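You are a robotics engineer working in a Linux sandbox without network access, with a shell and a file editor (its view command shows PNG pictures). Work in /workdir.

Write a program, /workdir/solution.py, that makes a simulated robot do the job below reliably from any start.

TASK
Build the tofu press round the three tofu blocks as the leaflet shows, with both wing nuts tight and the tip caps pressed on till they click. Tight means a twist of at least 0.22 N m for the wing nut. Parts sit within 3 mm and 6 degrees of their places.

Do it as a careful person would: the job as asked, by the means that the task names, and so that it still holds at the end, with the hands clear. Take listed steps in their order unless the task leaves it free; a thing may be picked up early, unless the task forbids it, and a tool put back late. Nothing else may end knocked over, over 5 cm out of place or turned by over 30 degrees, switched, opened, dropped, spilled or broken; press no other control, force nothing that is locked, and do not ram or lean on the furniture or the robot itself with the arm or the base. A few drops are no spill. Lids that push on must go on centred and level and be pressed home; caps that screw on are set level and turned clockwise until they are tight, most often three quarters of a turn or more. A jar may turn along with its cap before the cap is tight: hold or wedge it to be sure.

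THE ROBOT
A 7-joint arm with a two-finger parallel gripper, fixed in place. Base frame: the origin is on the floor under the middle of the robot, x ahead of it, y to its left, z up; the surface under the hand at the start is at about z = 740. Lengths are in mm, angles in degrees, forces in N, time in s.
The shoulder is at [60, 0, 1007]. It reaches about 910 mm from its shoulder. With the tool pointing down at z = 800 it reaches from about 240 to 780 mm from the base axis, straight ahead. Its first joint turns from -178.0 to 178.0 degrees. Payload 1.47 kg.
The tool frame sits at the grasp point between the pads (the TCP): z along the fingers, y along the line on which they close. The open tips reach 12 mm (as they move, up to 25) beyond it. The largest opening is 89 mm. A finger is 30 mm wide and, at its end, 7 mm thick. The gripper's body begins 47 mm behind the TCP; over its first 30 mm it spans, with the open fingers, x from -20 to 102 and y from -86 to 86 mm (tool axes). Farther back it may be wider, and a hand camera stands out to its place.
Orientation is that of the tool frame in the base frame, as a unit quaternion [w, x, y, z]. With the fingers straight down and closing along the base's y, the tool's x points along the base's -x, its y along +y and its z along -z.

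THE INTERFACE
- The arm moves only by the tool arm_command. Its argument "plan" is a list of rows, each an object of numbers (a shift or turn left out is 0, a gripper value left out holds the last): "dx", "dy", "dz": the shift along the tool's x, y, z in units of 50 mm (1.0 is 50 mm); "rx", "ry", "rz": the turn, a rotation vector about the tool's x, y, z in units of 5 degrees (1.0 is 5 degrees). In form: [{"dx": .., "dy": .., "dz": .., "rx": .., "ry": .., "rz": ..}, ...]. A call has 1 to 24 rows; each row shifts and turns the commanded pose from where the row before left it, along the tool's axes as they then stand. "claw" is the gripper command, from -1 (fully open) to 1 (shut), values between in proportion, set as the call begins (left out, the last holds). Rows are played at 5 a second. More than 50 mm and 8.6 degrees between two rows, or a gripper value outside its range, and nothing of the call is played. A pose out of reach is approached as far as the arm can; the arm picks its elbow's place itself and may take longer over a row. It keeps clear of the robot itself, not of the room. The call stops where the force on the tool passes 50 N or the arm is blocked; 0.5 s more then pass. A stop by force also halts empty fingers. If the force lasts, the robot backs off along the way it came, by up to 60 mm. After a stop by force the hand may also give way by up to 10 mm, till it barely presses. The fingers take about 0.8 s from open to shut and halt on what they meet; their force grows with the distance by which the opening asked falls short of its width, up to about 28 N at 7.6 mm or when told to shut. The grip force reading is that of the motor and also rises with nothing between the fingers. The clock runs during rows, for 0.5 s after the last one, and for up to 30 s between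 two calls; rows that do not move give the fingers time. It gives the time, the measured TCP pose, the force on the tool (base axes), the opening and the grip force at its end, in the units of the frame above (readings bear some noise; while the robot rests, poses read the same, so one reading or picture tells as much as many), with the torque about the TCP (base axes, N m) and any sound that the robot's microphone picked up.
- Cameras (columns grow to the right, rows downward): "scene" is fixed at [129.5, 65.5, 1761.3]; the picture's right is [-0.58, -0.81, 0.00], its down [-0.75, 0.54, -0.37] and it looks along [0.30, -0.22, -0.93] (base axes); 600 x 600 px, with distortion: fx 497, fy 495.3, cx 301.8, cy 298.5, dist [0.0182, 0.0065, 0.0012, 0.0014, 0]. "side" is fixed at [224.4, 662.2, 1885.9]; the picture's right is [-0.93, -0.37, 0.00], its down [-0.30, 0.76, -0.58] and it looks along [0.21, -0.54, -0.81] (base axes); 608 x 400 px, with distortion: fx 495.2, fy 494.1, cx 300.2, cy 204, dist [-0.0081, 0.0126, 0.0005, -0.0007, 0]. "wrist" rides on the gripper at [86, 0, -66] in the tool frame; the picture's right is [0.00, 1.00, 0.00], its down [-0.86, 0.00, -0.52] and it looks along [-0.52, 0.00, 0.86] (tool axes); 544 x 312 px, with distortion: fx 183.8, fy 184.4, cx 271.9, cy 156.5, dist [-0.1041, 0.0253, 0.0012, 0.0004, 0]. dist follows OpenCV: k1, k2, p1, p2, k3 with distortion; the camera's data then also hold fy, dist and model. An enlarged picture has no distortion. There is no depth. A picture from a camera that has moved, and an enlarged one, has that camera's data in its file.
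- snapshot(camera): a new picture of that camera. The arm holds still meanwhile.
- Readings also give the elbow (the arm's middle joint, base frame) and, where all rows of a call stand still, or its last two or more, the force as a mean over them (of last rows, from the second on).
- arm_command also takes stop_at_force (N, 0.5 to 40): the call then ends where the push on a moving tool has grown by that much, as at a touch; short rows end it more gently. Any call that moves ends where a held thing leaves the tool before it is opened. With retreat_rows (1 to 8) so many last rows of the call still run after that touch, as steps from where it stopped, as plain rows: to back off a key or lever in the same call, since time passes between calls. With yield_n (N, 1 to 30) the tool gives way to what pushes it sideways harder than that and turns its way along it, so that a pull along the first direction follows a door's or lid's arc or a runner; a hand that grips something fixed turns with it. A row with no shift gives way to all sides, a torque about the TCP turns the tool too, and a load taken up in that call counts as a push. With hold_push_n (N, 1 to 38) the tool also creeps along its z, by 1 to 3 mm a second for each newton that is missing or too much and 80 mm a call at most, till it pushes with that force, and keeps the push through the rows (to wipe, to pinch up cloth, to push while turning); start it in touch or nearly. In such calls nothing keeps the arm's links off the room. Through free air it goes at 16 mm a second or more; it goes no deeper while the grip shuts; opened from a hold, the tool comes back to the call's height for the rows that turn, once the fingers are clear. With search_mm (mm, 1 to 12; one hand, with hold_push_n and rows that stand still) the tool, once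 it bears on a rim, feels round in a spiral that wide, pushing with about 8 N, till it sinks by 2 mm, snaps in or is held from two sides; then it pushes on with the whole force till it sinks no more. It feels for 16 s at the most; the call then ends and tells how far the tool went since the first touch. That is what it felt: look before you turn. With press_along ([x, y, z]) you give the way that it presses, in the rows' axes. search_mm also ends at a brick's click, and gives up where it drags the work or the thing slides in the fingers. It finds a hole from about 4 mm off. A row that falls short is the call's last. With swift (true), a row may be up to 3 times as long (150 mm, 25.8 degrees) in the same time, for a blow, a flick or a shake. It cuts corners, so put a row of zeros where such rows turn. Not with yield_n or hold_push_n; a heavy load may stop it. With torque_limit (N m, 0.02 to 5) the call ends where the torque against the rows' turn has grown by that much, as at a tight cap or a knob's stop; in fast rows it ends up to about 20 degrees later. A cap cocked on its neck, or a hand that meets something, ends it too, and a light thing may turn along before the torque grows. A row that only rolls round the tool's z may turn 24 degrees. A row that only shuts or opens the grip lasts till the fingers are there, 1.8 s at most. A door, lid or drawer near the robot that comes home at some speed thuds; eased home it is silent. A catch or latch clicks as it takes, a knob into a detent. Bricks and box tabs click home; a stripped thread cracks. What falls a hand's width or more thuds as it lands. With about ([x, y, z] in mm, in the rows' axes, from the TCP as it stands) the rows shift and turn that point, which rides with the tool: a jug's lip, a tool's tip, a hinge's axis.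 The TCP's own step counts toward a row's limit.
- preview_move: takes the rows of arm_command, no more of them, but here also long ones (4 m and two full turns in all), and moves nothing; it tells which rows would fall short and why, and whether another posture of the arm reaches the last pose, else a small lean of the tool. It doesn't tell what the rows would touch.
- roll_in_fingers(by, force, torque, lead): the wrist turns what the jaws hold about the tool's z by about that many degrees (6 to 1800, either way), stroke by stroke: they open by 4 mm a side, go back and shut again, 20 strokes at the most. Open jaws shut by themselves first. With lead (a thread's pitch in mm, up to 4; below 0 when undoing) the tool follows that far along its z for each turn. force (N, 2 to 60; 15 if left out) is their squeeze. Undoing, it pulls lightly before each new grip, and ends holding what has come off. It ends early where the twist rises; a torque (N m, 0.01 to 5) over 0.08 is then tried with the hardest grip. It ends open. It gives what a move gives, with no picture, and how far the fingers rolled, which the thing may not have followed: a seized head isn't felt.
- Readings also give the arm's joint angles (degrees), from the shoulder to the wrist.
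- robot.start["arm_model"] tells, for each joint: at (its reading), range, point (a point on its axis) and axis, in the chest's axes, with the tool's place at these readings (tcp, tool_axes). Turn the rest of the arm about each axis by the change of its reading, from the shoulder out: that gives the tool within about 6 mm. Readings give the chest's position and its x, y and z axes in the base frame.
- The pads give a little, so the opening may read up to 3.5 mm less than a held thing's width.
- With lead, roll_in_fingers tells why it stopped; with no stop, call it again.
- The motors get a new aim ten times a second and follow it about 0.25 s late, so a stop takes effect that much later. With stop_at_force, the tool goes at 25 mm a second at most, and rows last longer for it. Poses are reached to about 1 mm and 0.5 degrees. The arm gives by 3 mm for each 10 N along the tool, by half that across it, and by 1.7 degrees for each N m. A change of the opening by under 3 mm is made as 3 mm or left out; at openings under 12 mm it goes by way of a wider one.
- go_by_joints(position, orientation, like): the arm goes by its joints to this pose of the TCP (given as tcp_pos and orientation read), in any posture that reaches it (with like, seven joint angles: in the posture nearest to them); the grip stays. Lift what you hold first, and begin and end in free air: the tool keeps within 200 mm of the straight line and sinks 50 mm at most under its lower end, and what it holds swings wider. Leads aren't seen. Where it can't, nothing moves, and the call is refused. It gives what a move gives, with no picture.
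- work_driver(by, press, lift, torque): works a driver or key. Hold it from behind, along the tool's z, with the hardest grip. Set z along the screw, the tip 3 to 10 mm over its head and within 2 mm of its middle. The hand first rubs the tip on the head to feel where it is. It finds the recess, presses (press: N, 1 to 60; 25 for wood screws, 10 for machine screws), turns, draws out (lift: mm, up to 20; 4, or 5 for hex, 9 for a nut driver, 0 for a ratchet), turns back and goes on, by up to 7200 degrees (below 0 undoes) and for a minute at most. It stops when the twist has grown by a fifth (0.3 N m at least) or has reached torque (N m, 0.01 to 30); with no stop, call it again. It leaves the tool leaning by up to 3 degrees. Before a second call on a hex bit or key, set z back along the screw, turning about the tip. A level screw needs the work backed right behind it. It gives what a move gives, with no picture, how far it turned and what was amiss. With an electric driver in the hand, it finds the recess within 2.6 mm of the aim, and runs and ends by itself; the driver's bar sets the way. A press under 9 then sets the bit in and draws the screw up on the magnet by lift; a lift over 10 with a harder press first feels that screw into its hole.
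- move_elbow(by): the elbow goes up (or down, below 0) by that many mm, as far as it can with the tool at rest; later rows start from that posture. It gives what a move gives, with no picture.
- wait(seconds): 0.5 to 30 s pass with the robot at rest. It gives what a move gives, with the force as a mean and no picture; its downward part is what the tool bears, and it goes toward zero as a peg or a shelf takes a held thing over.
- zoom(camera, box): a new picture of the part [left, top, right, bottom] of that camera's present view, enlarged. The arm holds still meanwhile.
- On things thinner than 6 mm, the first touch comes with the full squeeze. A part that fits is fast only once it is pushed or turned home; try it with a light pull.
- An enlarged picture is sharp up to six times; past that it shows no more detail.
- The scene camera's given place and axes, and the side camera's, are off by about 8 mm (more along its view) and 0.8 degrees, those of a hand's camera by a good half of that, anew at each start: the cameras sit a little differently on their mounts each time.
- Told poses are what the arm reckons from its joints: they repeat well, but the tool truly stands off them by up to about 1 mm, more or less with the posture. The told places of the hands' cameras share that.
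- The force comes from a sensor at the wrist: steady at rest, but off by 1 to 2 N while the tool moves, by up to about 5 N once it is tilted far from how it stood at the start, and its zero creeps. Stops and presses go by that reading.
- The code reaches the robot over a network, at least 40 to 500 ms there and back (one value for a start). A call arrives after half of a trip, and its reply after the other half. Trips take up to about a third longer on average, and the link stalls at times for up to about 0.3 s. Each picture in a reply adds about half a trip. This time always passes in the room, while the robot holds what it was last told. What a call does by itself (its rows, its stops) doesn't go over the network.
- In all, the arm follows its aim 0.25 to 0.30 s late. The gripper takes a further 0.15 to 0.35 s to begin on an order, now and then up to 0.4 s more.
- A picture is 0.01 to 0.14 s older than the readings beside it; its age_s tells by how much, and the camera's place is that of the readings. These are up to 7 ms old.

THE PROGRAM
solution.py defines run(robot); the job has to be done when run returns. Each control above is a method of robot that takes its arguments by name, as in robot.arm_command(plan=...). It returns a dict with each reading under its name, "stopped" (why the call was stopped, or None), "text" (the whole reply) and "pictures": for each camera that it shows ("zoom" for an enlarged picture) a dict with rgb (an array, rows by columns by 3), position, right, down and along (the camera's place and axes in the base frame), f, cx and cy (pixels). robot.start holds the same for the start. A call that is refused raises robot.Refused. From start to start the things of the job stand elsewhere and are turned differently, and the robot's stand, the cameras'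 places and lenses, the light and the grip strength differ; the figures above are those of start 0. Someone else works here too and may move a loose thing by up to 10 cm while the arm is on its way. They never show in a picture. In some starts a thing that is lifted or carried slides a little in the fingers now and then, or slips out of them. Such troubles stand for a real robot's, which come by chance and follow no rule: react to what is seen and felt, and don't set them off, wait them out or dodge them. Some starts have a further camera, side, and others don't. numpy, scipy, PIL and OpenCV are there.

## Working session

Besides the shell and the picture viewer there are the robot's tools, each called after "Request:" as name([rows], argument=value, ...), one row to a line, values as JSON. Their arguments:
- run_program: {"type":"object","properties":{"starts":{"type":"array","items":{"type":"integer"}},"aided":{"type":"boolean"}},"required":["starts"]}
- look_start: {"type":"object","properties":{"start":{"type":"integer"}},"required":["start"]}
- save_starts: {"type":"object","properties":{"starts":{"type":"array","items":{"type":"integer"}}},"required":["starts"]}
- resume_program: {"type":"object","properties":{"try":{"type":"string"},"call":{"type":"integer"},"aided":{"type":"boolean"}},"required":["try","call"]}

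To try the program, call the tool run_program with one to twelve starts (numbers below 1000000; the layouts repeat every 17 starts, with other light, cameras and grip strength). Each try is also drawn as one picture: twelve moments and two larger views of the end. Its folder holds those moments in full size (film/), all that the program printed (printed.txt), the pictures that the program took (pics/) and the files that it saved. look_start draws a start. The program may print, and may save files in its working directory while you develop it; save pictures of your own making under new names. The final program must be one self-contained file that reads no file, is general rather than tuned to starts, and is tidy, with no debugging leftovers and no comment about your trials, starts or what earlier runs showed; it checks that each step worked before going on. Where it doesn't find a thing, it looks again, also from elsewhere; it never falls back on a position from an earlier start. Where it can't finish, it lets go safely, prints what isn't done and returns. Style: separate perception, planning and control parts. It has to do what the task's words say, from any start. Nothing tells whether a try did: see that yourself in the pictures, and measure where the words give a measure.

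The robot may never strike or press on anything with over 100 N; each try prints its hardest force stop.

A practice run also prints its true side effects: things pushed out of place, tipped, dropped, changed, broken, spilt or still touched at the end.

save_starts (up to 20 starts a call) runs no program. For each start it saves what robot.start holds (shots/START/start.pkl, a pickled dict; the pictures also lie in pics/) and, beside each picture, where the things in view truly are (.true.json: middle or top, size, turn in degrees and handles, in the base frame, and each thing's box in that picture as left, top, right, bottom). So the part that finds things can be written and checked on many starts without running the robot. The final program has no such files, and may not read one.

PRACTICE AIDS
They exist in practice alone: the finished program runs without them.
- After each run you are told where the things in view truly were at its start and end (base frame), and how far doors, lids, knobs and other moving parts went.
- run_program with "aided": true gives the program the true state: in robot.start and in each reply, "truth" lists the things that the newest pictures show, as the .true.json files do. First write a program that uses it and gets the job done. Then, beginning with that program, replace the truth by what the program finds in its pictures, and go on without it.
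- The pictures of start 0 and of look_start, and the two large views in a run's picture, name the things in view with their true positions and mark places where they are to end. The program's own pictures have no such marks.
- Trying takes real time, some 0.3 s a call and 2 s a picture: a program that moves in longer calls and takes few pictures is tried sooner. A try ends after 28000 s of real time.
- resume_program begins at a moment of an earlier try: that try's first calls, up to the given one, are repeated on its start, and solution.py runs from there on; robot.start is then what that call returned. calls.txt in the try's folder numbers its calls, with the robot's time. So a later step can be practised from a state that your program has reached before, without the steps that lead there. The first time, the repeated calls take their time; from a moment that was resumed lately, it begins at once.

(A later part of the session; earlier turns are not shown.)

Request:
run_program(starts=[147,148,149,150,151,152])

```text
start 147: the program ran to its end; ended at 1805 s after 982 calls; force stops 0; side effects: none; picture: runs/033_start147/film.png
truly, at the start (base frame, mm): tofu press base middle [491.0, -17.0, 815.0], turned -164.0 degrees; drain plate middle [496.0, -208.0, 755.0], turned -153.0 degrees; tofu block middle [642.0, -220.0, 761.0], turned -178.0 degrees; tofu block middle [715.0, -332.0, 761.0], turned 0.0 degrees; tofu block middle [687.0, -448.0, 761.0], turned -54.0 degrees; long wall middle [513.0, 261.0, 780.0], turned -94.0 degrees; short wall middle [394.0, 268.0, 780.0], turned -94.0 degrees; long wall middle [573.0, 257.0, 780.0], turned -94.0 degrees; short wall middle [453.0, 265.0, 780.0], turned -94.0 degrees; press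 block middle [450.0, -464.0, 762.0], turned -31.0 degrees; cross bar middle [360.0, 301.0, 762.0], turned 86.0 degrees; nylon washer middle [382.0, -318.0, 754.0], turned 106.0 degrees; nylon washer middle [348.0, -261.0, 754.0], turned -146.0 degrees; wing nut middle [437.0, -368.0, 760.0], turned -154.0 degrees; tip cap middle [296.0, -412.0, 758.0], turned -27.0 degrees; wing nut middle [490.0, -296.0, 760.0], turned -20.0 degrees
truly, at the end (base frame, mm): tofu press base middle [491.0, -16.0, 815.0], turned -164.0 degrees; drain plate middle [491.0, -16.0, 761.0], turned -163.0 degrees; tofu block middle [491.0, -17.0, 787.0], turned -163.0 degrees; tofu block middle [459.0, -26.0, 787.0], turned -164.0 degrees; tofu block middle [523.0, -7.0, 787.0], turned 17.0 degrees; long wall middle [501.0, -49.0, 786.0], turned -164.0 degrees; short wall middle [435.0, -33.0, 786.0], turned 107.0 degrees; long wall middle [481.0, 16.0, 786.0], turned -164.0 degrees; short wall middle [546.0, 0.0, 786.0], turned 107.0 degrees; press block middle [492.0, -16.0, 824.0], turned 17.0 degrees; cross bar middle [491.0, -17.0, 846.0], turned 17.0 degrees; nylon washer middle [586.0, 11.0, 856.0], turned 142.0 degrees; nylon washer middle [397.0, -44.0, 856.0], turned -118.0 degrees; wing nut middle [585.0, 11.0, 870.0], turned -107.0 degrees; tip cap middle [397.0, -44.0, 890.0], turned 23.0 degrees; wing nut middle [397.0, -44.0, 870.0], turned 58.0 degrees
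The press is built: both wing nuts are tight and both caps have clicked on.
real 2655 cpu 141 calls 982 MB 454

start 148: the program ran to its end; ended at 1765 s after 1119 calls; force stops 0; side effects: none; picture: runs/033_start148/film.png
truly, at the start (base frame, mm): tofu press base middle [470.0, -40.0, 815.0], turned -178.0 degrees; drain plate middle [488.0, -255.0, 755.0], turned -90.0 degrees; tofu block middle [691.0, -252.0, 761.0], turned 71.0 degrees; tofu block middle [760.0, -347.0, 761.0], turned 63.0 degrees; tofu block middle [664.0, -344.0, 761.0], turned 143.0 degrees; long wall middle [517.0, 225.0, 780.0], turned -83.0 degrees; short wall middle [398.0, 209.0, 780.0], turned -83.0 degrees; long wall middle [577.0, 232.0, 780.0], turned -83.0 degrees; short wall middle [458.0, 217.0, 780.0], turned -83.0 degrees; press block middle [488.0, -378.0, 766.0], turned 0.0 degrees; cross bar middle [326.0, 240.0, 764.0], turned 91.0 degrees; nylon washer middle [392.0, -207.0, 754.0], turned 6.0 degrees; nylon washer middle [400.0, -300.0, 754.0], turned -5.0 degrees; wing nut middle [465.0, -450.0, 749.0], turned 176.0 degrees; tip cap middle [368.0, -400.0, 758.0], turned -123.0 degrees; wing nut middle [334.0, -246.0, 760.0], turned 151.0 degrees
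truly, at the end (base frame, mm): tofu press base middle [470.0, -40.0, 815.0], turned -178.0 degrees; drain plate middle [470.0, -40.0, 761.0], turned 2.0 degrees; tofu block middle [470.0, -41.0, 787.0], turned -178.0 degrees; tofu block middle [504.0, -39.0, 787.0], turned -179.0 degrees; tofu block middle [438.0, -42.0, 787.0], turned -179.0 degrees; long wall middle [471.0, -74.0, 786.0], turned -178.0 degrees; short wall middle [412.0, -42.0, 786.0], turned 92.0 degrees; long wall middle [469.0, -6.0, 786.0], turned -178.0 degrees; short wall middle [528.0, -39.0, 786.0], turned 92.0 degrees; press block middle [470.0, -41.0, 824.0], turned 2.0 degrees; cross bar middle [469.0, -40.0, 846.0], turned 2.0 degrees; nylon washer middle [373.0, -44.0, 856.0], turned -161.0 degrees; nylon washer middle [569.0, -37.0, 856.0], turned -12.0 degrees; wing nut middle [568.0, -38.0, 870.0], turned -62.0 degrees; tip cap middle [372.0, -43.0, 890.0], turned -61.0 degrees; wing nut middle [372.0, -43.0, 870.0], turned -99.0 degrees
The press is built: both wing nuts are tight and both caps have clicked on.
real 2649 cpu 165 calls 1119 MB 458

start 149: the program ran to its end; ended at 1914 s after 1121 calls; force stops 0; side effects: none; picture: runs/033_start149/film.png
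truly, at the start (base frame, mm): tofu press base middle [393.0, 432.0, 815.0], turned 40.0 degrees; drain plate middle [559.0, 275.0, 755.0], turned -43.0 degrees; tofu block middle [686.0, 366.0, 765.0], turned -109.0 degrees; tofu block middle [795.0, 258.0, 765.0], turned 64.0 degrees; tofu block middle [719.0, 278.0, 771.0], turned 165.0 degrees; long wall middle [209.0, 654.0, 780.0], turned -48.0 degrees; short wall middle [121.0, 573.0, 780.0], turned -48.0 degrees; long wall middle [254.0, 694.0, 780.0], turned -48.0 degrees; short wall middle [165.0, 613.0, 780.0], turned -48.0 degrees; press block middle [683.0, 132.0, 764.0], turned 56.0 degrees; cross bar middle [48.0, 494.0, 751.0], turned 132.0 degrees; nylon washer middle [520.0, 39.0, 751.0], turned 43.0 degrees; nylon washer middle [558.0, 183.0, 754.0], turned 52.0 degrees; wing nut middle [590.0, 71.0, 760.0], turned -132.0 degrees; tip cap middle [432.0, 206.0, 758.0], turned -178.0 degrees; wing nut middle [410.0, 122.0, 749.0], turned -43.0 degrees
truly, at the end (base frame, mm): tofu press base middle [393.0, 432.0, 815.0], turned 40.0 degrees; drain plate middle [393.0, 432.0, 761.0], turned 40.0 degrees; tofu block middle [419.0, 454.0, 787.0], turned 40.0 degrees; tofu block middle [367.0, 411.0, 787.0], turned 40.0 degrees; tofu block middle [394.0, 433.0, 787.0], turned -140.0 degrees; long wall middle [415.0, 406.0, 786.0], turned -140.0 degrees; short wall middle [349.0, 394.0, 786.0], turned -50.0 degrees; long wall middle [371.0, 458.0, 786.0], turned -140.0 degrees; short wall middle [437.0, 469.0, 786.0], turned -50.0 degrees; press block middle [393.0, 433.0, 824.0], turned 40.0 degrees; cross bar middle [394.0, 433.0, 846.0], turned 40.0 degrees; nylon washer middle [318.0, 369.0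, 856.0], turned 55.0 degrees; nylon washer middle [468.0, 495.0, 856.0], turned 93.0 degrees; wing nut middle [468.0, 496.0, 870.0], turned -46.0 degrees; tip cap middle [318.0, 369.0, 890.0], turned -149.0 degrees; wing nut middle [318.0, 369.0, 870.0], turned -103.0 degrees
The press is built: both wing nuts are tight and both caps have clicked on.
real 2868 cpu 164 calls 1121 MB 453

start 150: the program ran to its end; ended at 2428 s after 1382 calls; force stops 0; side effects: none; picture: runs/033_start150/film.png
truly, at the start (base frame, mm): tofu press base middle [410.0, 260.0, 815.0], turned 39.0 degrees; drain plate middle [596.0, 165.0, 755.0], turned -45.0 degrees; tofu block middle [707.0, 298.0, 755.0], turned -164.0 degrees; tofu block middle [769.0, 230.0, 755.0], turned -154.0 degrees; tofu block middle [833.0, 86.0, 755.0], turned -15.0 degrees; long wall middle [271.0, 565.0, 780.0], turned -30.0 degrees; short wall middle [211.0, 461.0, 780.0], turned -30.0 degrees; long wall middle [301.0, 617.0, 780.0], turned -30.0 degrees; short wall middle [241.0, 513.0, 780.0], turned -30.0 degrees; press block middle [683.0, 78.0, 766.0], turned 45.0 degrees; cross bar middle [181.0, 409.0, 764.0], turned -30.0 degrees; nylon washer middle [533.0, 89.0, 754.0], turned 172.0 degrees; nylon washer middle [459.0, 111.0, 754.0], turned 137.0 degrees; wing nut middle [721.0, 20.0, 754.0], turned 141.0 degrees; tip cap middle [575.0, 60.0, 758.0], turned -81.0 degrees; wing nut middle [646.0, 6.0, 760.0], turned 135.0 degrees
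truly, at the end (base frame, mm): tofu press base middle [409.0, 261.0, 815.0], turned 39.0 degrees; drain plate middle [409.0, 260.0, 761.0], turned 39.0 degrees; tofu block middle [409.0, 261.0, 787.0], turned -142.0 degrees; tofu block middle [383.0, 240.0, 787.0], turned -141.0 degrees; tofu block middle [435.0, 281.0, 787.0], turned 39.0 degrees; long wall middle [431.0, 234.0, 786.0], turned -141.0 degrees; short wall middle [364.0, 224.0, 786.0], turned 129.0 degrees; long wall middle [388.0, 287.0, 786.0], turned -141.0 degrees; short wall middle [454.0, 297.0, 786.0], turned 129.0 degrees; press block middle [409.0, 261.0, 824.0], turned 39.0 degrees; cross bar middle [409.0, 261.0, 846.0], turned -141.0 degrees; nylon washer middle [485.0, 322.0, 856.0], turned -154.0 degrees; nylon washer middle [333.0, 199.0, 856.0], turned 143.0 degrees; wing nut middle [486.0, 322.0, 870.0], turned -167.0 degrees; tip cap middle [333.0, 199.0, 890.0], turned -62.0 degrees; wing nut middle [333.0, 199.0, 870.0], turned 104.0 degrees
The press is built: both wing nuts are tight and both caps have clicked on.
real 3584 cpu 428 calls 1382 MB 684

start 151: the program ran to its end; ended at 1980 s after 979 calls; force stops 0; side effects: none; picture: runs/033_start151/film.png
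truly, at the start (base frame, mm): tofu press base middle [485.0, -49.0, 815.0], turned 165.0 degrees; drain plate middle [326.0, -465.0, 751.0], turned 96.0 degrees; tofu block middle [597.0, -226.0, 761.0], turned -12.0 degrees; tofu block middle [585.0, -310.0, 767.0], turned -108.0 degrees; tofu block middle [488.0, -469.0, 761.0], turned -3.0 degrees; long wall middle [480.0, 269.0, 780.0], turned -97.0 degrees; short wall middle [361.0, 284.0, 780.0], turned -97.0 degrees; long wall middle [540.0, 262.0, 780.0], turned -97.0 degrees; short wall middle [421.0, 277.0, 780.0], turned -97.0 degrees; press block middle [414.0, -295.0, 766.0], turned 96.0 degrees; cross bar middle [302.0, 292.0, 764.0], turned -97.0 degrees; nylon washer middle [238.0, -281.0, 751.0], turned 111.0 degrees; nylon washer middle [418.0, -382.0, 754.0], turned 21.0 degrees; wing nut middle [335.0, -330.0, 760.0], turned 79.0 degrees; tip cap middle [317.0, -207.0, 758.0], turned 101.0 degrees; wing nut middle [436.0, -465.0, 750.0], turned 169.0 degrees
truly, at the end (base frame, mm): tofu press base middle [485.0, -49.0, 815.0], turned 165.0 degrees; drain plate middle [485.0, -48.0, 761.0], turned 165.0 degrees; tofu block middle [485.0, -48.0, 787.0], turned -15.0 degrees; tofu block middle [517.0, -56.0, 787.0], turned -16.0 degrees; tofu block middle [454.0, -40.0, 787.0], turned -16.0 degrees; long wall middle [494.0, -16.0, 786.0], turned 165.0 degrees; short wall middle [541.0, -64.0, 786.0], turned -105.0 degrees; long wall middle [476.0, -81.0, 786.0], turned 165.0 degrees; short wall middle [429.0, -33.0, 786.0], turned -105.0 degrees; press block middle [486.0, -49.0, 824.0], turned 165.0 degrees; cross bar middle [486.0, -49.0, 846.0], turned 165.0 degrees; nylon washer middle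 [580.0, -74.0, 856.0], turned 120.0 degrees; nylon washer middle [391.0, -23.0, 856.0], turned 70.0 degrees; wing nut middle [580.0, -75.0, 870.0], turned 65.0 degrees; tip cap middle [580.0, -75.0, 890.0], turned 121.0 degrees; wing nut middle [391.0, -23.0, 870.0], turned -101.0 degrees
The press is built: both wing nuts are tight and both caps have clicked on.
real 2859 cpu 131 calls 979 MB 362

start 152: the program ran to its end; ended at 2101 s after 1280 calls; force stops 0; side effects: none; picture: runs/033_start152/film.png
truly, at the start (base frame, mm): tofu press base middle [381.0, 430.0, 815.0], turned -170.0 degrees; drain plate middle [596.0, 306.0, 755.0], turned -45.0 degrees; tofu block middle [772.0, 450.0, 761.0], turned -41.0 degrees; tofu block middle [631.0, 376.0, 771.0], turned 33.0 degrees; tofu block middle [745.0, 298.0, 771.0], turned 55.0 degrees; long wall middle [241.0, 750.0, 780.0], turned -36.0 degrees; short wall middle [170.0, 653.0, 780.0], turned -36.0 degrees; long wall middle [276.0, 798.0, 780.0], turned -36.0 degrees; short wall middle [206.0, 701.0, 780.0], turned -36.0 degrees; press block middle [649.0, 71.0, 762.0], turned 39.0 degrees; cross bar middle [135.0, 604.0, 764.0], turned -36.0 degrees; nylon washer middle [651.0, 194.0, 754.0], turned 79.0 degrees; nylon washer middle [492.0, 238.0, 754.0], turned 9.0 degrees; wing nut middle [585.0, 119.0, 760.0], turned -82.0 degrees; tip cap middle [704.0, 182.0, 758.0], turned 39.0 degrees; wing nut middle [620.0, 217.0, 760.0], turned -137.0 degrees
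truly, at the end (base frame, mm): tofu press base middle [381.0, 430.0, 815.0], turned -170.0 degrees; drain plate middle [381.0, 429.0, 761.0], turned 10.0 degrees; tofu block middle [414.0, 435.0, 787.0], turned 10.0 degrees; tofu block middle [381.0, 429.0, 787.0], turned 10.0 degrees; tofu block middle [350.0, 424.0, 787.0], turned 10.0 degrees; long wall middle [387.0, 396.0, 786.0], turned -170.0 degrees; short wall middle [324.0, 420.0, 786.0], turned -80.0 degrees; long wall middle [376.0, 463.0, 786.0], turned -170.0 degrees; short wall middle [439.0, 440.0, 786.0], turned -80.0 degrees; press block middle [382.0, 430.0, 824.0], turned 10.0 degrees; cross bar middle [380.0, 430.0, 846.0], turned -170.0 degrees; nylon washer middle [478.0, 448.0, 856.0], turned 134.0 degrees; nylon washer middle [285.0, 413.0, 856.0], turned 38.0 degrees; wing nut middle [285.0, 412.0, 870.0], turned -47.0 degrees; tip cap middle [285.0, 412.0, 890.0], turned 82.0 degrees; wing nut middle [478.0, 447.0, 870.0], turned -58.0 degrees
The press is built: both wing nuts are tight and both caps have clicked on.
real 3113 cpu 164 calls 1280 MB 469
```

```bash
cd /workdir && python tools/sb.py 033 && grep -n -E "SETBACK|== search|noway|noview" runs/033_start150/log.txt | head -40
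```

```text
033_147 
033_148 |T stage@263 |B refused@545 a move was refused (it found no@545 |W miss@644x2 moved@658 |N moved@725
033_149 |T moved@183x2 stage@250x2
033_150 |T stage@158x3 |N refused@955 a move was refused (it found no@955 short@959 refused@990 a move was refused (it found no@990
033_151 
033_152 |T the held thing left the tool; t@251 |L stage@356 stuck@517 stage@596x2
124: SETBACK the tofu block needs another grip
212: SETBACK the tofu block needs another grip
302: SETBACK the tofu block needs another grip
709:== search wing nut [409.61 261.13 740.31]
799: SETBACK a move was refused (it found no way there; nothing moved)
804: SETBACK the arm fell short
817: SETBACK a move was refused (it found no way there; nothing moved)
```

View /workdir/runs/033_start150/film.png

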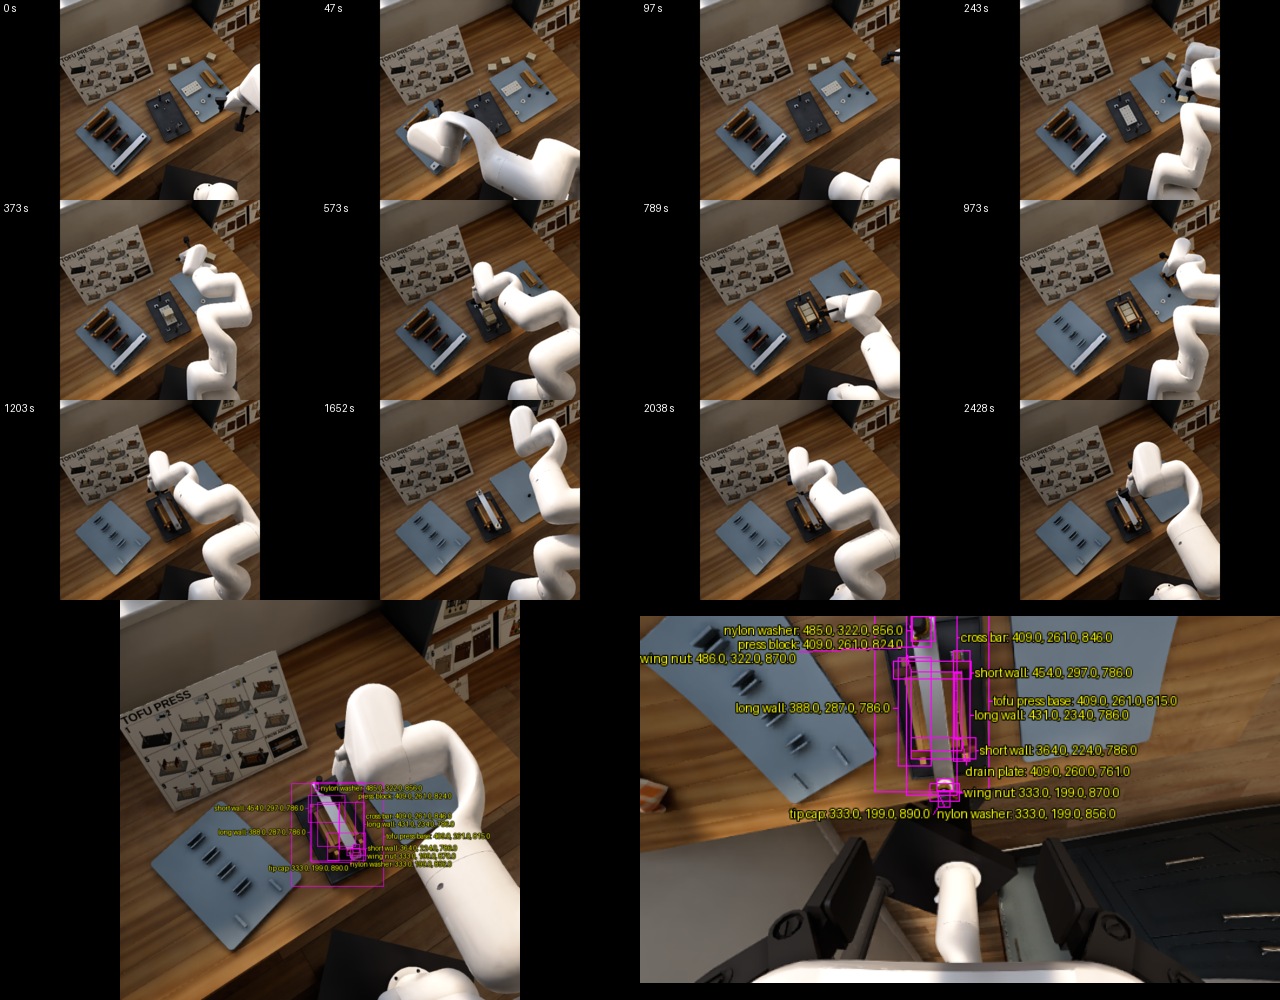

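```bash
cd /workdir && grep -v "^  #" runs/033_start150/log.txt | grep -n -E "wing nut|collect" | cut -c1-200 | head -30; sed -n 795,822p runs/033_start150/log.txt | cut -c1-170
```

```text
12: find wing nut (646.0 7.6 760.2 y135.0 t5.0)0.60 13s
15: collect 79s
16: find wing nut 25s
17: collect 25s
185:== search wing nut [409.61 261.13 740.31]
186: examine wing nut 0.24 d[-0.31  0.36 15.46] a0.2
187: inspect wing nut 0.05 (333.2 199.5 883.6 y177.6 t4.9) moved 4.3
188: find wing nut 4s
189: find wing nut 20s
190: find wing nut 75s
191: find wing nut 3s
192: find wing nut 18s
193: find wing nut 80s
194: find wing nut 5s
195: find wing nut 3s
196: find wing nut 3s
197: find wing nut 4s
198: find wing nut 5s
199: find wing nut 5s
202: find wing nut 7s
204: find wing nut 5s
205: find wing nut (721.5 20.8 754.6 y143.2 t41.0)0.47 5s
206: inspect wing nut 0.52 (721.7 20.2 754.1 y141.4 t36.0) moved 2.9
207:== wing nut [-98.   0.]
208: inspect wing nut 0.60 (646.2 7.1 759.8 y135.1 t0.0) moved 2.6
209: plan wing nut (646.2 7.1 778.0 y45.1 t0.0v) load[ 0.   -0.   18.05] w41.1 open55 0.4s
211: held wing nut 0.66 d[-0.31 -0.07 -0.  ] r[ 0.   -0.04 -0.39] 0.0s
213: held wing nut 0.63 d[-0.   -0.05 -0.  ] r[-0.    0.01 -0.03] 0.0s
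216: feel wing nut h-0.9 calls 1 at [-98.14   0.28 137.11] aim [-98.24  -0.08 138.  ]
217: examine wing nut 0.66 d[-0.13  0.08  7.45] a0.1
  #949 go_  t1537 [487.8,-151.8,1109.5] F[0.0,0.5,-0.1] T-0.03 w88.6 g0.1  
  #950 wai  t1538 [487.8,-151.8,1109.3] F[0.15,0.45,-0.38] T-0.03 w88.6 g0.1  
 find wing nut 5s
  #955 go_by_joints REFUSED it found no way there; nothing moved [161. -28.   0. 124. -23. 106. 100.]
 SETBACK a move was refused (it found no way there; nothing moved)
  #956 arm24  t1551 [360.7,224.7,1083.1] F[0.2,0.6,-0.4] T0.0 w88.6 g0.1  
  #957 arm24  t1557 [68.9,307.1,1075.4] F[-0.1,0.4,-0.6] T-0.02 w88.6 g0.0  
  #958 arm24  t1562 [-37.1,265.1,1079.3] F[-0.1,0.6,-0.4] T-0.04 w88.6 g0.0  
  #959 arm4  t1563 [-37.0,265.2,1079.4] F[-0.1,0.5,-0.3] T-0.04 w88.6 g0.1  
 SETBACK the arm fell short
  #960 go_  t1568 [171.0,144.9,1104.4] F[0.4,-0.1,-0.9] T0.01 w88.6 g0.1  
  #961 wai  t1569 [171.1,144.7,1104.4] F[0.14,0.39,-0.65] T0.01 w88.6 g0.1  
  #966 go_  t1576 [179.6,184.0,1109.2] F[0.2,0.3,-0.4] T0.01 w88.6 g0.0  
  #967 wai  t1577 [179.6,184.0,1109.3] F[0.2,0.36,-0.43] T0.02 w88.6 g0.1  
  #972 go_  t1584 [688.1,258.2,1115.8] F[-0.2,0.6,-0.4] T-0.06 w88.6 g0.0  
  #973 wai  t1585 [687.8,258.1,1116.1] F[0.11,0.18,-0.46] T-0.03 w88.6 g0.0  
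  #978 go_  t1590 [600.1,74.3,1026.1] F[0.4,-0.2,-0.4] T0.03 w88.9 g0.0  
  #979 wai  t1592 [600.6,74.5,1026.3] F[0.33,-0.19,-0.41] T0.02 w88.6 g0.1  
  #984 go_  t1596 [755.4,68.3,1093.4] F[0.0,-0.3,-0.4] T0.0 w88.9 g0.1  
  #985 wai  t1598 [755.1,68.2,1093.7] F[0.28,-0.08,-0.47] T0.01 w88.6 g0.0  
 find wing nut 7s
  #990 go_by_joints REFUSED it found no way there; nothing moved [122.  -9.   0. 108. -25.  80.  28.]
 SETBACK a move was refused (it found no way there; nothing moved)
  #991 arm24  t1613 [595.8,351.4,1096.2] F[0.3,0.4,-0.2] T-0.01 w88.6 g0.0  
  #992 arm24  t1618 [239.9,519.0,1101.0] F[0.0,0.3,-1.0] T-0.02 w88.6 g0.0  
  #993 arm21  t1624 [-93.2,425.7,1108.0] F[0.06,0.02,-0.72] T-0.01 w88.6 g0.1  
  #994 wai  t1626 [-93.1,425.8,1108.0] F[0.32,0.23,-0.73] T-0.02 w88.6 g0.1  
  #999 mov {'by': 300} t1629 [-93.2,425.8,1107.8] F[0.3,0.2,-0.7] T-0.02 w88.6 g0.0  
```

```bash
cd /workdir && cat src/d_detect.py
```

```text
from c_fit import *  # BUILD-DROP

# ======================================================================================
# Perception: finding things
# ======================================================================================

FAIR, GOOD, SURE = 0.23, 0.36, 0.48

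# Ranges of redness, yellowness and brightness, and how much a colour stands out from what lies round it.
COLOURS = {
    "mat": ((-0.08, -0.08, -0.55), (0.06, 0.06, 0.7), 0.6),
    "paper": ((0.07, 0.07, -0.8), (0.27, 0.27, 1.2), 0.2),
    "slate": ((-0.02, -0.1, -1.6), (0.16, 0.14, -0.5), 0.3),
    "steel": ((0.08, 0.03, -0.8), (0.22, 0.22, 1.2), 0.4),
    "white": ((0.09, 0.08, -0.15), (0.22, 0.22, 1.2), 0.6),
    "cream": ((0.13, 0.2, -1.1), (0.33, 0.44, 0.9), 0.6),
    "wood": ((0.32, 0.38, -1.7), (0.75, 1.0, 0.7), 0.1),
    "dark wood": ((0.27, 0.08, -2.3), (0.85, 0.65, -0.5), 0.2),
    "brass": ((0.15, 0.8, -2.0), (0.8, 3.5, 1.2), 0.5),
    "black": ((-0.1, -0.15, -4.0), (0.24, 0.18, -0.85), 0.6),
}


def likeness(view, pixels, colour):
    """How much the picture has a colour at these pixels, from 0 to 1."""
    low, high, _ = COLOURS[colour]
    values = view.colours(pixels)
    beyond = np.maximum(np.maximum(low - values, values - high), 0) / (0.05 + 0.1 * np.abs(values) + [0, 0, 0.15])
    return np.exp(-(beyond ** 2).sum(-1))


def mat_tint(views, points):
    """The colour of the pale blue mats, which is the reference for all others."""
    values = np.vstack([view.colours(view.project(points[view.shows(points)])[0]) + view.tint for view in views])
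    values = values[values[:, 2] > np.median(values[:, 2])]
    warmth = values[:, 0] + values[:, 1]
    return np.median(values[warmth < np.percentile(warmth, 2) + 0.12], 0)


def edge_maps(view, pixels):
    """How clear an edge is in each of 8 directions, shrunk so that so many pixels become two."""
    shrink = 2.0 ** (-max(0, round(2 * np.log2(pixels / 2))) / 2)
    if shrink not in view.cache:
        tone = view.tone
        if shrink < 1:
            tone = cv2.resize(cv2.GaussianBlur(tone, (0, 0), 0.6 / shrink), None, fx=shrink, fy=shrink)
        across, down = (cv2.Sobel(tone, -1, *order) / 8 for order in ((1, 0), (0, 1)))
        xx, xy, yy = (np.einsum("ijk,ijk->ij", a, b) / 3 for a, b in ((across, across), (across, down), (down, down)))
        angles = (np.pi * np.arange(8) / 8).astype(np.float32)
        slopes = [np.sqrt(np.abs(c * c * xx + 2 * c * s * xy + s * s * yy)) for c, s in zip(np.cos(angles), np.sin(angles))]
        clear = (np.maximum(slopes[i] - slopes[i - 4] - 0.8, 0) for i in range(8))
        maps = view.cache[shrink] = np.array([np.uint8(255 * c / (c + EdgeMatch.HALF_CONTRAST)) for c in clear])
        maps[:, [0, -1]] = maps[:, :, [0, -1]] = 0
    return view.cache[shrink], shrink


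def edge_scores(shape, views, positions, rotation, step):
    """How well the edges of a shape, turned so, are borne out at each of some nearby positions."""
    middle = pose(positions.mean(0), rotation)
    total = np.zeros(len(positions))
    for view in views:
        camera = view.camera
        points, tangents, _, weights, _ = shape.seen_from(apply(inverse(middle), camera[:3, 3]))
        pick = np.searchsorted(np.cumsum(weights), weights.sum() * (np.arange(90) + 0.5) / 90)
        points, tangents = points[pick] @ rotation.T, tangents[pick] @ rotation.T
        pixels, depth = view.project(middle[:3, 3] + points)
        along = view.project(middle[:3, 3] + points + 0.1 * tangents)[0] - pixels
        directions = np.round(np.arctan2(-along[:, 0], along[:, 1]) * 8 / np.pi).astype(int) % 8
        maps, shrink = edge_maps(view, step * view.focal / depth.mean())
        lens = np.array([[view.focal, 0, view.centre[0] + 0.5], [0, view.focal, view.centre[1] + 0.5], [0, 0, 1 / shrink]])
        lens = lens @ camera[:3, :3].T
        u, v, w = np.float32(lens @ (positions - camera[:3, 3]).T)[:, :, None] + np.float32(lens @ points.T)[:, None]
        rows, columns = maps.shape[1:]
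        index = np.clip(v / w, 0, rows - 1).astype(int) * columns + np.clip(u / w, 0, columns - 1).astype(int)
        total += maps.ravel()[index + directions * rows * columns].mean(1)
    return total / (255 * len(views))


def resting_rotations(kind, up, grain):
    """The rotations that have a direction of the part upward, in steps that suit its size."""
    level = abs(up[2]) == 1
    period = 180 if level or (kind.reversible and max(up) == 1) else 360
    count = 1 if level and kind.round else int(np.ceil(np.radians(period) * kind.radius / grain / 1.3))
    return [turn(Z, period * i / count) @ turn_between(up, Z) for i in range(count)]


def all_ups(kind):
    """Directions in a part that are spread over all sides, without those that are alike."""
    ups = list(kind.rests)
    for tilt, bearing in grid(range(0, 181, 5), range(0, 180, 180 if kind.round else 5)):
        up = leaning(bearing, tilt)
        if (kind.ups(up) @ np.transpose(ups)).max() < np.cos(np.radians(12)):
            ups.append(up)
    return ups


def has_colour(kind, views, positions, rotation):
    """At which positions the views agree that something has the part's colour."""
    core = 0.8 * (kind.shape.corners @ rotation[:2].T).max(0).min()
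    ring = np.array([core * turn(Z, a)[:, 0] for a in range(0, 360, 45)] + [0 * Z])
    shown = np.array([view.shows(positions) for view in views])
    agreeing = np.zeros(len(positions))
    for view, seen in zip(views, shown):
        agreeing[seen] += likeness(view, view.project(positions[seen, None] + ring)[0], kind.colour).mean(1) > 0.25
    return (agreeing >= min(2, len(views))) & (agreeing >= 0.6 * shown.sum(0))


def judged(kind, frame, views, reaches, prior=None, play=0.1):
    """The fit of a part that starts at a pose, with its colour and the gaps in its outline taken into account."""
    fit = fit_shape(kind.shape, frame, views, reaches, prior, play)
    colours, closed = [], []
    for view, match in zip(views, fit.matches):
        step = (match.normals * np.maximum(1.6 / match.scale, 2.2)[:, None])[match.outline]
        inside, outside = (likeness(view, match.pixels[match.outline] + side * step, kind.colour) for side in (-1, 1))
        colours += list((0.25 + 0.75 * inside) * (1 - COLOURS[kind.colour][2] * outside))
        closed += list(np.minimum(match.support[match.outline] / 0.2, 1))
    shown = min(1.0, np.mean(sorted(match.share for match in fit.matches)[-2:]) / 0.7)
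    fit.frame, fit.looks = kind.righted(fit.frame), float(shown * np.sqrt(np.mean(colours or 0)) * np.mean(closed or 0))
    return fit


def guesses(kind, views, spots, ups, grain):
    """Rough poses of a part that rests on one of the spots, the likeliest first."""
    found, coloured = [], {}
    for up in ups:
        rotations = resting_rotations(kind, up, grain)
        height = kind.below(rotations[0])
        if round(height / 3) not in coloured:
            coloured[round(height / 3)] = spots[has_colour(kind, views, spots + height * Z, rotations[0])]
        positions = coloured[round(height / 3)] + height * Z
        cells = np.unique(np.floor(positions[:, :2] / 130), axis=0, return_inverse=True)[1].ravel()
        for near in (positions[cells == cell] for cell in np.unique(cells)):
            seeing = sorted(views, key=lambda view: -round(view.shows(near).mean(), 1))
            seeing = seeing[:2] + [view for view in seeing[2:4] if view.shows(near).mean() > 0.8]
            for rotation in rotations:
                scores = edge_scores(kind.shape, seeing, near, rotation, grain)
                for _ in range(3):
                    best = scores.argmax()
                    found.append((scores[best], pose(near[best], rotation)))
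                    scores[np.linalg.norm(near - near[best], axis=1) < 3 * grain] = 0
    return [frame for score, frame in sorted(found, key=lambda item: -item[0]) if score > 0.1]


def merit(kind, fit, floor):
    """A fit's score, or 0 if the part would reach below the floor."""
    return fit.score * (fit.frame[2, 3] - kind.below(fit.frame) > floor)


def cap_right_way_round(frame, views):
    """A cap's pose with its ends told apart: the closed end is evenly bright and the bore is not."""
    facing = [unit(view.camera[:3, 3] - frame[:3, 3]) @ frame[:3, 2] for view in views]
    best = int(np.argmax([abs(f) * view.shows(frame[None, :3, 3])[0] for f, view in zip(facing, views)]))
    disc = np.array([[turn(Z, a) @ [r, 0, 8 * np.sign(facing[best])] for r in (2.5, 3, 3.5)] for a in range(0, 360, 15)])
    sectors = views[best].colours(views[best].project(apply(frame, disc))[0])[..., 2].reshape(8, -1).mean(1)
    return frame if (np.ptp(sectors) < 0.22) == (facing[best] > 0) else frame @ pose(rotation=turn(Y, 180))


def polished(kind, frame, views, floor, play=0.1):
    """The best fit near a pose. Tilted starts get it out of false matches; lying flat is favoured."""
    value = functools.partial(merit, kind, floor=floor - 3 - 10 * play)
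    best = judged(kind, frame, views, (2.5, 1.5, 1, 0.6), play=play)
    turns = [turn(axis, angle) for axis in (X, Y) for angle in (-15, 15)]
    for _ in range(3 if kind.places else 0):
        other = max((judged(kind, best.frame @ pose(rotation=rotation), views, (3, 2, 1.5, 1, 0.6), play=play)
                     for rotation in turns), key=value)
        if value(other) < value(best) + 0.005:
            break
        best = other
    frame = cap_right_way_round(best.frame, views) if kind is CAP else best.frame
    best = judged(kind, frame, views, (0.8, 0.5, 0.3), play=play)
    level = kind.levelled(best.frame)
    flat = judged(kind, level, views, (2.5, 1.5, 1, 0.6, 0.4, 0.3), (level, stiffness(10, (0.03, 0.03, 15))), play)
    best = flat if value(flat) > 0.94 * value(best) else best
    best.looks *= value(best) > 0
    return best


def find(kind, views, spots, count=1, known=(), play=0.15, least=GOOD, ups=None, grain=None):
    """Good fits of up to so many parts that rest on the spots, apart from the known things."""
    ups, grain = ups or kind.rests + kind.leans, grain or kind.grain
    frames, fits, floor = guesses(kind, views, spots, ups, grain)[:900], [], spots[:, 2].min()

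    def is_free(frame):
        things = list(known) + [(kind.shape, fit.frame) for fit in fits]
        return not any(overlap(kind.shape, frame, shape, place) for shape, place in things)

    for _ in range(count + 7):
        frames = list(itertools.dropwhile(lambda frame: not is_free(frame), frames))
        if not frames or sum(fit.score > SURE for fit in fits) >= count:
            break
        group, rest = [], []
        for frame in frames:
            if np.linalg.norm(frame[:3, 3] - frames[0][:3, 3]) > 5 * grain:
                rest.append(frame)
            elif len(group) < 8 and all(kind.mismatch(frame, other) > 1.4 * grain for other in group):
                group.append(frame)
        frames, reaches = rest, grain * np.array([0.8, 0.6, 0.4, 0.25])
        rough = max((judged(kind, frame, views, reaches, (frame, stiffness(grain + 5 * play, 15)), play)
                     for frame in group), key=lambda fit: merit(kind, fit, floor - 4 - 10 * play))
        fit = polished(kind, rough.frame, views, floor, play) if rough.score > least / 3 else rough
        if fit.score > least and is_free(fit.frame):
            fits.append(fit)
    return sorted(fits, key=lambda fit: -fit.score)[:count]


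def overlap(shape, frame, other, place):
    """Whether two things would stand in one another."""
    between = inverse(place) @ frame
    return any(b.touches(apply(into, np.vstack([a.skin, a.cores])), -3.0)
               for a, b, into in ((shape, other, between), (other, shape, inverse(between))))


def calibrate(views, frame):
    """Finds the base and the camera's true mount together, from views of the base from all sides."""
    steps = grid(np.arange(-20, 21, 2), np.arange(-20, 21, 2), np.arange(-36, 37, 4))
    singles = []
    for view in views:
        positions = frame[:3, 3] + steps @ turn_between(Z, view.camera[:3, 3] - frame[:3, 3]).T
        rotations = [turn(Z, angle) @ frame[:3, :3] for angle in np.arange(-3, 3.1, 1)]
        scores = np.array([edge_scores(BASE.shape, [view], positions, rotation, 2.2) for rotation in rotations])
        i, j = np.unravel_index(scores.argmax(), scores.shape)
        start = pose(positions[j], rotations[i])
        singles.append(fit_shape(BASE.shape, start, [view], (2, 1.5, 1, 0.6), (start, stiffness(10, 2))).frame)
    mount = views[0].mount
    looks = [inverse(view.camera) @ single for view, single in zip(views, singles)]
    for reach in (None, None, None, 1.0, 0.7, 0.5, 0.4, 0.4):
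        matrix, pull = np.diag([0, 0, 0, 1e8, 1e8, 0, 0, 0, 0, 0, 0, 0]) + 1e-3 * np.eye(12), np.zeros(12)
        pull[3:5] = 1e8 * np.cross(frame[:3, 2], Z)[:2]
        for view, look in zip(views, looks):
            match = EdgeMatch(BASE.shape, frame, view, reach or 1)
            offsets, trust = match.offsets, match.trust(reach / 2) if reach else match.weight
            if reach is None:
                seen = view.project(apply(view.camera @ look @ inverse(frame), match.points))[0]
                offsets = ((seen - match.pixels) * match.normals).sum(1) * match.scale
            rows = np.hstack([match.jacobian(frame[:3, 3]),
                              -match.jacobian(view.camera[:3, 3]) @ np.kron(np.eye(2), view.tool[:3, :3])])
            matrix += (rows.T * trust) @ rows
            pull += (rows.T * trust) @ offsets
        step = np.linalg.solve(matrix, pull)
        frame, mount = nudged(frame, step), nudged(mount, step[6:])
        for view in views:
            view.mount = mount
    return fit_shape(BASE.shape, frame, views, ()), mount


def fit_on_table(shape, start, views):
    return fit_shape(shape, start, views, (2.5, 1.5, 1, 0.6, 0.4), (start, stiffness((1, 1, 0.5), (0.002, 0.002, 0.3))))


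def follow(shape, frame, views, reach, angles):
    """The best fit of a shape that may have been shifted on the table by up to a reach, and turned by one of some angles."""
    positions, starts = frame[:3, 3] + grid(spaced(-reach, reach, 2.5), spaced(-reach, reach, 2.5), [0]), []
    for rotation in (turn(Z, angle) @ frame[:3, :3] for angle in angles):
        scores = edge_scores(shape, views, positions, rotation, 2.5)
        starts += [(scores[i], pose(positions[i], rotation)) for i in np.argsort(-scores)[:8]]
    starts.sort(key=lambda start: -start[0])
    return max((fit_on_table(shape, start, views) for _, start in starts[:12]), key=lambda fit: fit.edges)


def fit_in_hand(kind, load, view, proof):
    """The pose of a held part in the tool frame: as expected, unless another pose fits better by so much."""
    tool, shape = view.tool, kind.shape
    if kind is TOFU:
        shape = tofu_shape(np.where(np.abs(load[1, :3]) > 0.9, view.opening + 0.5, TOFU_SIZE))

    def fit_from(start, reaches, shift, tilt):
        return fit_shape(shape, tool @ start, [view], reaches, (tool @ start, stiffness(shift, tilt, tool[:3, :3])))

    def slid_from(x, z, pitch):
        pivot = pose((0, 0, tip_depth(view.opening) - 5))
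        start = pivot @ pose((x, 0, z), turn(Y, pitch)) @ inverse(pivot) @ load
        return fit_from(start, (3, 2.5, 2, 1.5, 1, 0.6, 0.4), (2, 0.3, 2), (0.1, 5, 0.1 + 2 * kind.on_post))

    kept = fit_from(load, (1.2, 0.8, 0.5, 0.4), (0.1, 0.3, 0.01), (0.03, 0.1, 0.05 + 2 * kind.on_post))
    slid = max((slid_from(0, z, 0) for z in (0, 4)), key=lambda fit: fit.edges)
    if max(kept.edges, slid.edges) < SURE:
        slid = max((slid_from(*start) for start in grid((-6, 0, 6), (0, 5, 10), (-20, -8, 0, 8, 20))), key=lambda fit: fit.edges)
    best = slid if slid.edges > kept.edges + proof else kept
    return Fit(inverse(tool) @ best.frame, best.edges)
```

```bash
cd /workdir && sed -n 150,290p src/b_parts.py
```

```text
    leans: the same when it leans on a mat's edge
    levels: the heights above the table on which it usually lies
    entry: from how high above its place it has to go straight down
    grain: the step in which it is searched for
    slides: heights above its place at which it may be let go; it slides down to the first by itself
    """

    name: str
    shape: Shape
    colour: str
    places: list
    holds: list
    rests: tuple
    entry: float
    grain: float
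    slides: tuple = (0,)
    leans: tuple = ()
    levels: tuple = (0, MAT_THICKNESS)
    reversible: bool = False
    round: bool = False
    on_post: bool = False

    @property
    def radius(self):
        return float(np.linalg.norm(self.shape.corners, axis=1).max())

    def below(self, rotation):
        """How far the part reaches below its middle when it is turned so."""
        return float(-(self.shape.corners @ rotation[2, :3]).min())

    def righted(self, frame):
        """Of the poses that look alike, the one whose z points up the most."""
        return frame @ pose(rotation=turn(Y, 180)) if self.reversible and frame[2, 2] < 0 else frame

    def twins(self):
        """The turns that leave the part as it is."""
        flips = [np.eye(3), turn(Y, 180)][:1 + self.reversible]
        return [pose(rotation=turn(Z, a) @ flip) for flip in flips for a in (0, 180)]

    def ups(self, rest):
        """The directions in the part that are as good as a given one."""
        return np.unique([np.round(twin[:3, :3] @ rest, 3) + 0 for twin in self.twins()], axis=0)

    def squared(self, frame):
        """The same pose of a round part, with its y level."""
        return frame @ pose(rotation=turn(Z, heading(frame[2, :3]) * self.round))

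    def resting(self, frame):
        """The index of the rest that comes nearest to a pose."""
        return int(np.argmax([(self.ups(rest) @ self.squared(frame)[2, :3]).max() for rest in self.rests]))

    def levelled(self, frame, rank=None):
        """The nearest pose in which the part lies on a level face, in the rest with a given index or in any."""
        ups = self.ups(self.rests[self.resting(frame) if rank is None else rank]) @ self.squared(frame)[:3, :3].T
        return pose(frame[:3, 3], turn_between(ups[ups[:, 2].argmax()], Z) @ frame[:3, :3])

    def mismatch(self, frame, other):
        """How far (mm) the part's surface lies apart in two poses, at the most."""
        if self.round:
            tilt = angle_between(frame[:3, 2], other[:3, 2])
            angle = min(tilt, 180 - tilt) if self.reversible else tilt
        else:
            angle = min(gap(frame @ twin, other)[1] for twin in self.twins())
        return gap(frame, other)[0] + self.radius * np.radians(angle)

    def error(self, frame, goal):
        """How far a pose is from a goal or from one that looks alike: (mm, degrees)."""
        if self.reversible and frame[:3, 2] @ goal[:3, 2] < 0:
            frame = frame @ pose(rotation=turn(Y, 180))
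        if self.on_post:
            return gap(frame, goal)[0], angle_between(frame[:3, 2], goal[:3, 2])
        return min(gap(frame @ pose(rotation=turn(Z, a)), goal) for a in (0, 180))


def on_posts(height):
    return [pose((side * POST_X, 0, height)) for side in (-1, 1)]


PLATE = Kind("drain plate", plate_shape(), "white", [pose((0, 0, FLOOR + 5))],
             [flat_hold(Y, 56, (-52, 0, -5), (52, 0, 5), (8.3, 7, 5.5), (0, 8, 16, 22, 28, 36))],
             rests=(Z,), entry=13, grain=5, reversible=True)
TOFU = Kind("tofu block", tofu_shape(TOFU_SIZE), "cream",
            [pose((x, 0, FLOOR + 31)) for x in (0, -TOFU_PITCH, TOFU_PITCH)],
            [flat_hold(Y, 50, (-15, 0, -20), (15, 0, 20), (32, 26, 20), (0, 4, 8)),
             flat_hold(Z, 42, (-15, -24, 0), (15, 24, 0), (32, 26, 20), (0, 6, 12)),
             flat_hold(X, 31, (0, -24, -20), (0, 24, 20), (32, 26, 20), (0, 6, 12))],
            rests=(Z, X, Y), entry=46, grain=4.5, leans=((0.35, 0, 0.94), (0, 0.25, 0.97)), reversible=True)
LONG_WALL = Kind("long wall", wall_shape(75, WALL_X, 1), "wood",
                 [pose((0, side * WALL_Y, FLOOR + 30)) for side in (-1, 1)],
                 [flat_hold(Y, 10, (-52, 0, 0), (52, 0, 30), (20, 12, 8), (0, 8, 16, 26, 38)),
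                  flat_hold(Z, 60, (-75, -5, 0), (75, 5, 0), (45, 30, 8.3), (0, 8, 25, 45, 60))],
                 rests=(Z, X, Y), entry=56, grain=5, slides=(0, 2.2, 4, 6))
SHORT_WALL = Kind("short wall", wall_shape(51, WALL_Y, -1), "dark wood",
                  [pose((side * WALL_X, 0, FLOOR + 30), turn(Z, 90)) for side in (-1, 1)],
                  [flat_hold(Y, 10, (-51, 0, 0), (51, 0, 30), (20, 12, 8), (0, 9, 19, 30, 38)),
                   flat_hold(Z, 60, (-51, -5, 0), (51, 5, 0), (30, 20, 8.3), (0, 8, 22, 36))],
                  rests=(Z, X, Y), entry=64, grain=5, slides=(0, 5, 10, 14, 16))
BLOCK = Kind("press block", Shape(4).box((-52, -28, -16), (52, 28, -5.5), 0.5).box((-45, -11, -5.5), (45, 11, 16), 0.6),
             "wood", [pose((0, 0, FLOOR + 68))],
             [flat_hold(Y, 22, (-45, 0, -5), (45, 0, 16), (17, 13, 9), (0, 8, 16, 24, 32)),
              flat_hold(Y, 56, (-52, 0, -16), (52, 0, -6), (30, 18, 9), (0, 11, 24, 38)),
              flat_hold(Z, 10.5, (-52, 14, -10.75), (52, 28, -10.75), (13, 9), (0, 15, 30)),
              flat_hold(Z, 32, (-45, -11, 0), (45, 11, 0), (22, 14, 9), (0, 15, 30))],
             rests=(Z, (0, 0.785, -0.62), (0.951, 0, -0.31), -Z), entry=13, grain=6)
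BAR = Kind("cross bar", bar_shape(), "steel", [pose((0, 0, SHOULDER + 6))],
           [flat_hold(Y, 28, (-80, 0, -6), (80, 0, 6), (10, 8, 6, 4.5), (0, 12, 24, 40, 60)),
            flat_hold(Z, 12, (-80, -14, 0), (80, 14, 0), (16, 11, 7), (0, 12, 24, 40, 60))],
           rests=(Z, Y), entry=55, grain=7, leans=((0, 0.45, 0.9),), levels=(0, 10, 18), reversible=True)
WASHER = Kind("nylon washer", washer_shape(), "white", on_posts(SHOULDER + 16),
              [flat_hold(Y, 24, (0, 0, -3), (0, 0, 3), (5.6, 4.5, 3.2, 2), (0, 4, 7, 10))],
              rests=(Z, X), entry=43, grain=2.5, slides=(0, 3, 8, 16, 24), leans=((0.68, 0, 0.73),),
              reversible=True, round=True, on_post=True)
NUT = Kind("wing nut", nut_shape(), "brass", on_posts(SHOULDER + 30),
           [flat_hold(X, 41.1, (0, 0, -3), (0, 0, 7.5), (13, 10, 7, 4, 2), (0, 4, 7, 10)),
            flat_hold(Y, 18, (0, 0, -9), (0, 0, 2), (10, 7.5, 4), (0, 4, 8)),
            flat_hold(Z, 20, (-12, 0, 0), (12, 0, 0), (7, 4), (0,))],
           rests=(Z, Y, (0, 0.74, -0.67), -Z), entry=35, grain=3, slides=(8, 13, 18),
           leans=((0.5, 0, 0.87), (0, 0.5, 0.87)), on_post=True)
CAP = Kind("tip cap", cap_shape(), "black", on_posts(POST_TOP - 0.5),
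           [flat_hold(Y, 16, (0, 0, -7), (0, 0, 6.5), (11, 9, 6.5, 4.5, 2.5), (0, 4, 7, 10)),
            flat_hold(Z, 16, (-5, -5, 0), (5, 5, 0), (11, 8, 5), (0, 4, 8))],
           rests=(Z, X, -Z), entry=14, grain=2.5, slides=(1,), round=True, on_post=True)

LEAFLET_ORDER = (PLATE, TOFU, LONG_WALL, SHORT_WALL, BLOCK, BAR, WASHER, NUT, CAP)
BASE = Kind("base", base_shape(), "slate", [], [], rests=(Z,), entry=0, grain=9)
MAT = Kind("mat", Shape(10).box((-160, -125, -5), (160, 125, 5), 0.5), "mat", [], [], rests=(Z,), entry=0, grain=12)
LEAFLET = Kind("leaflet", leaflet_shape(), "paper", [], [], rests=((0.866, 0, 0.5),), entry=0, grain=18)
```

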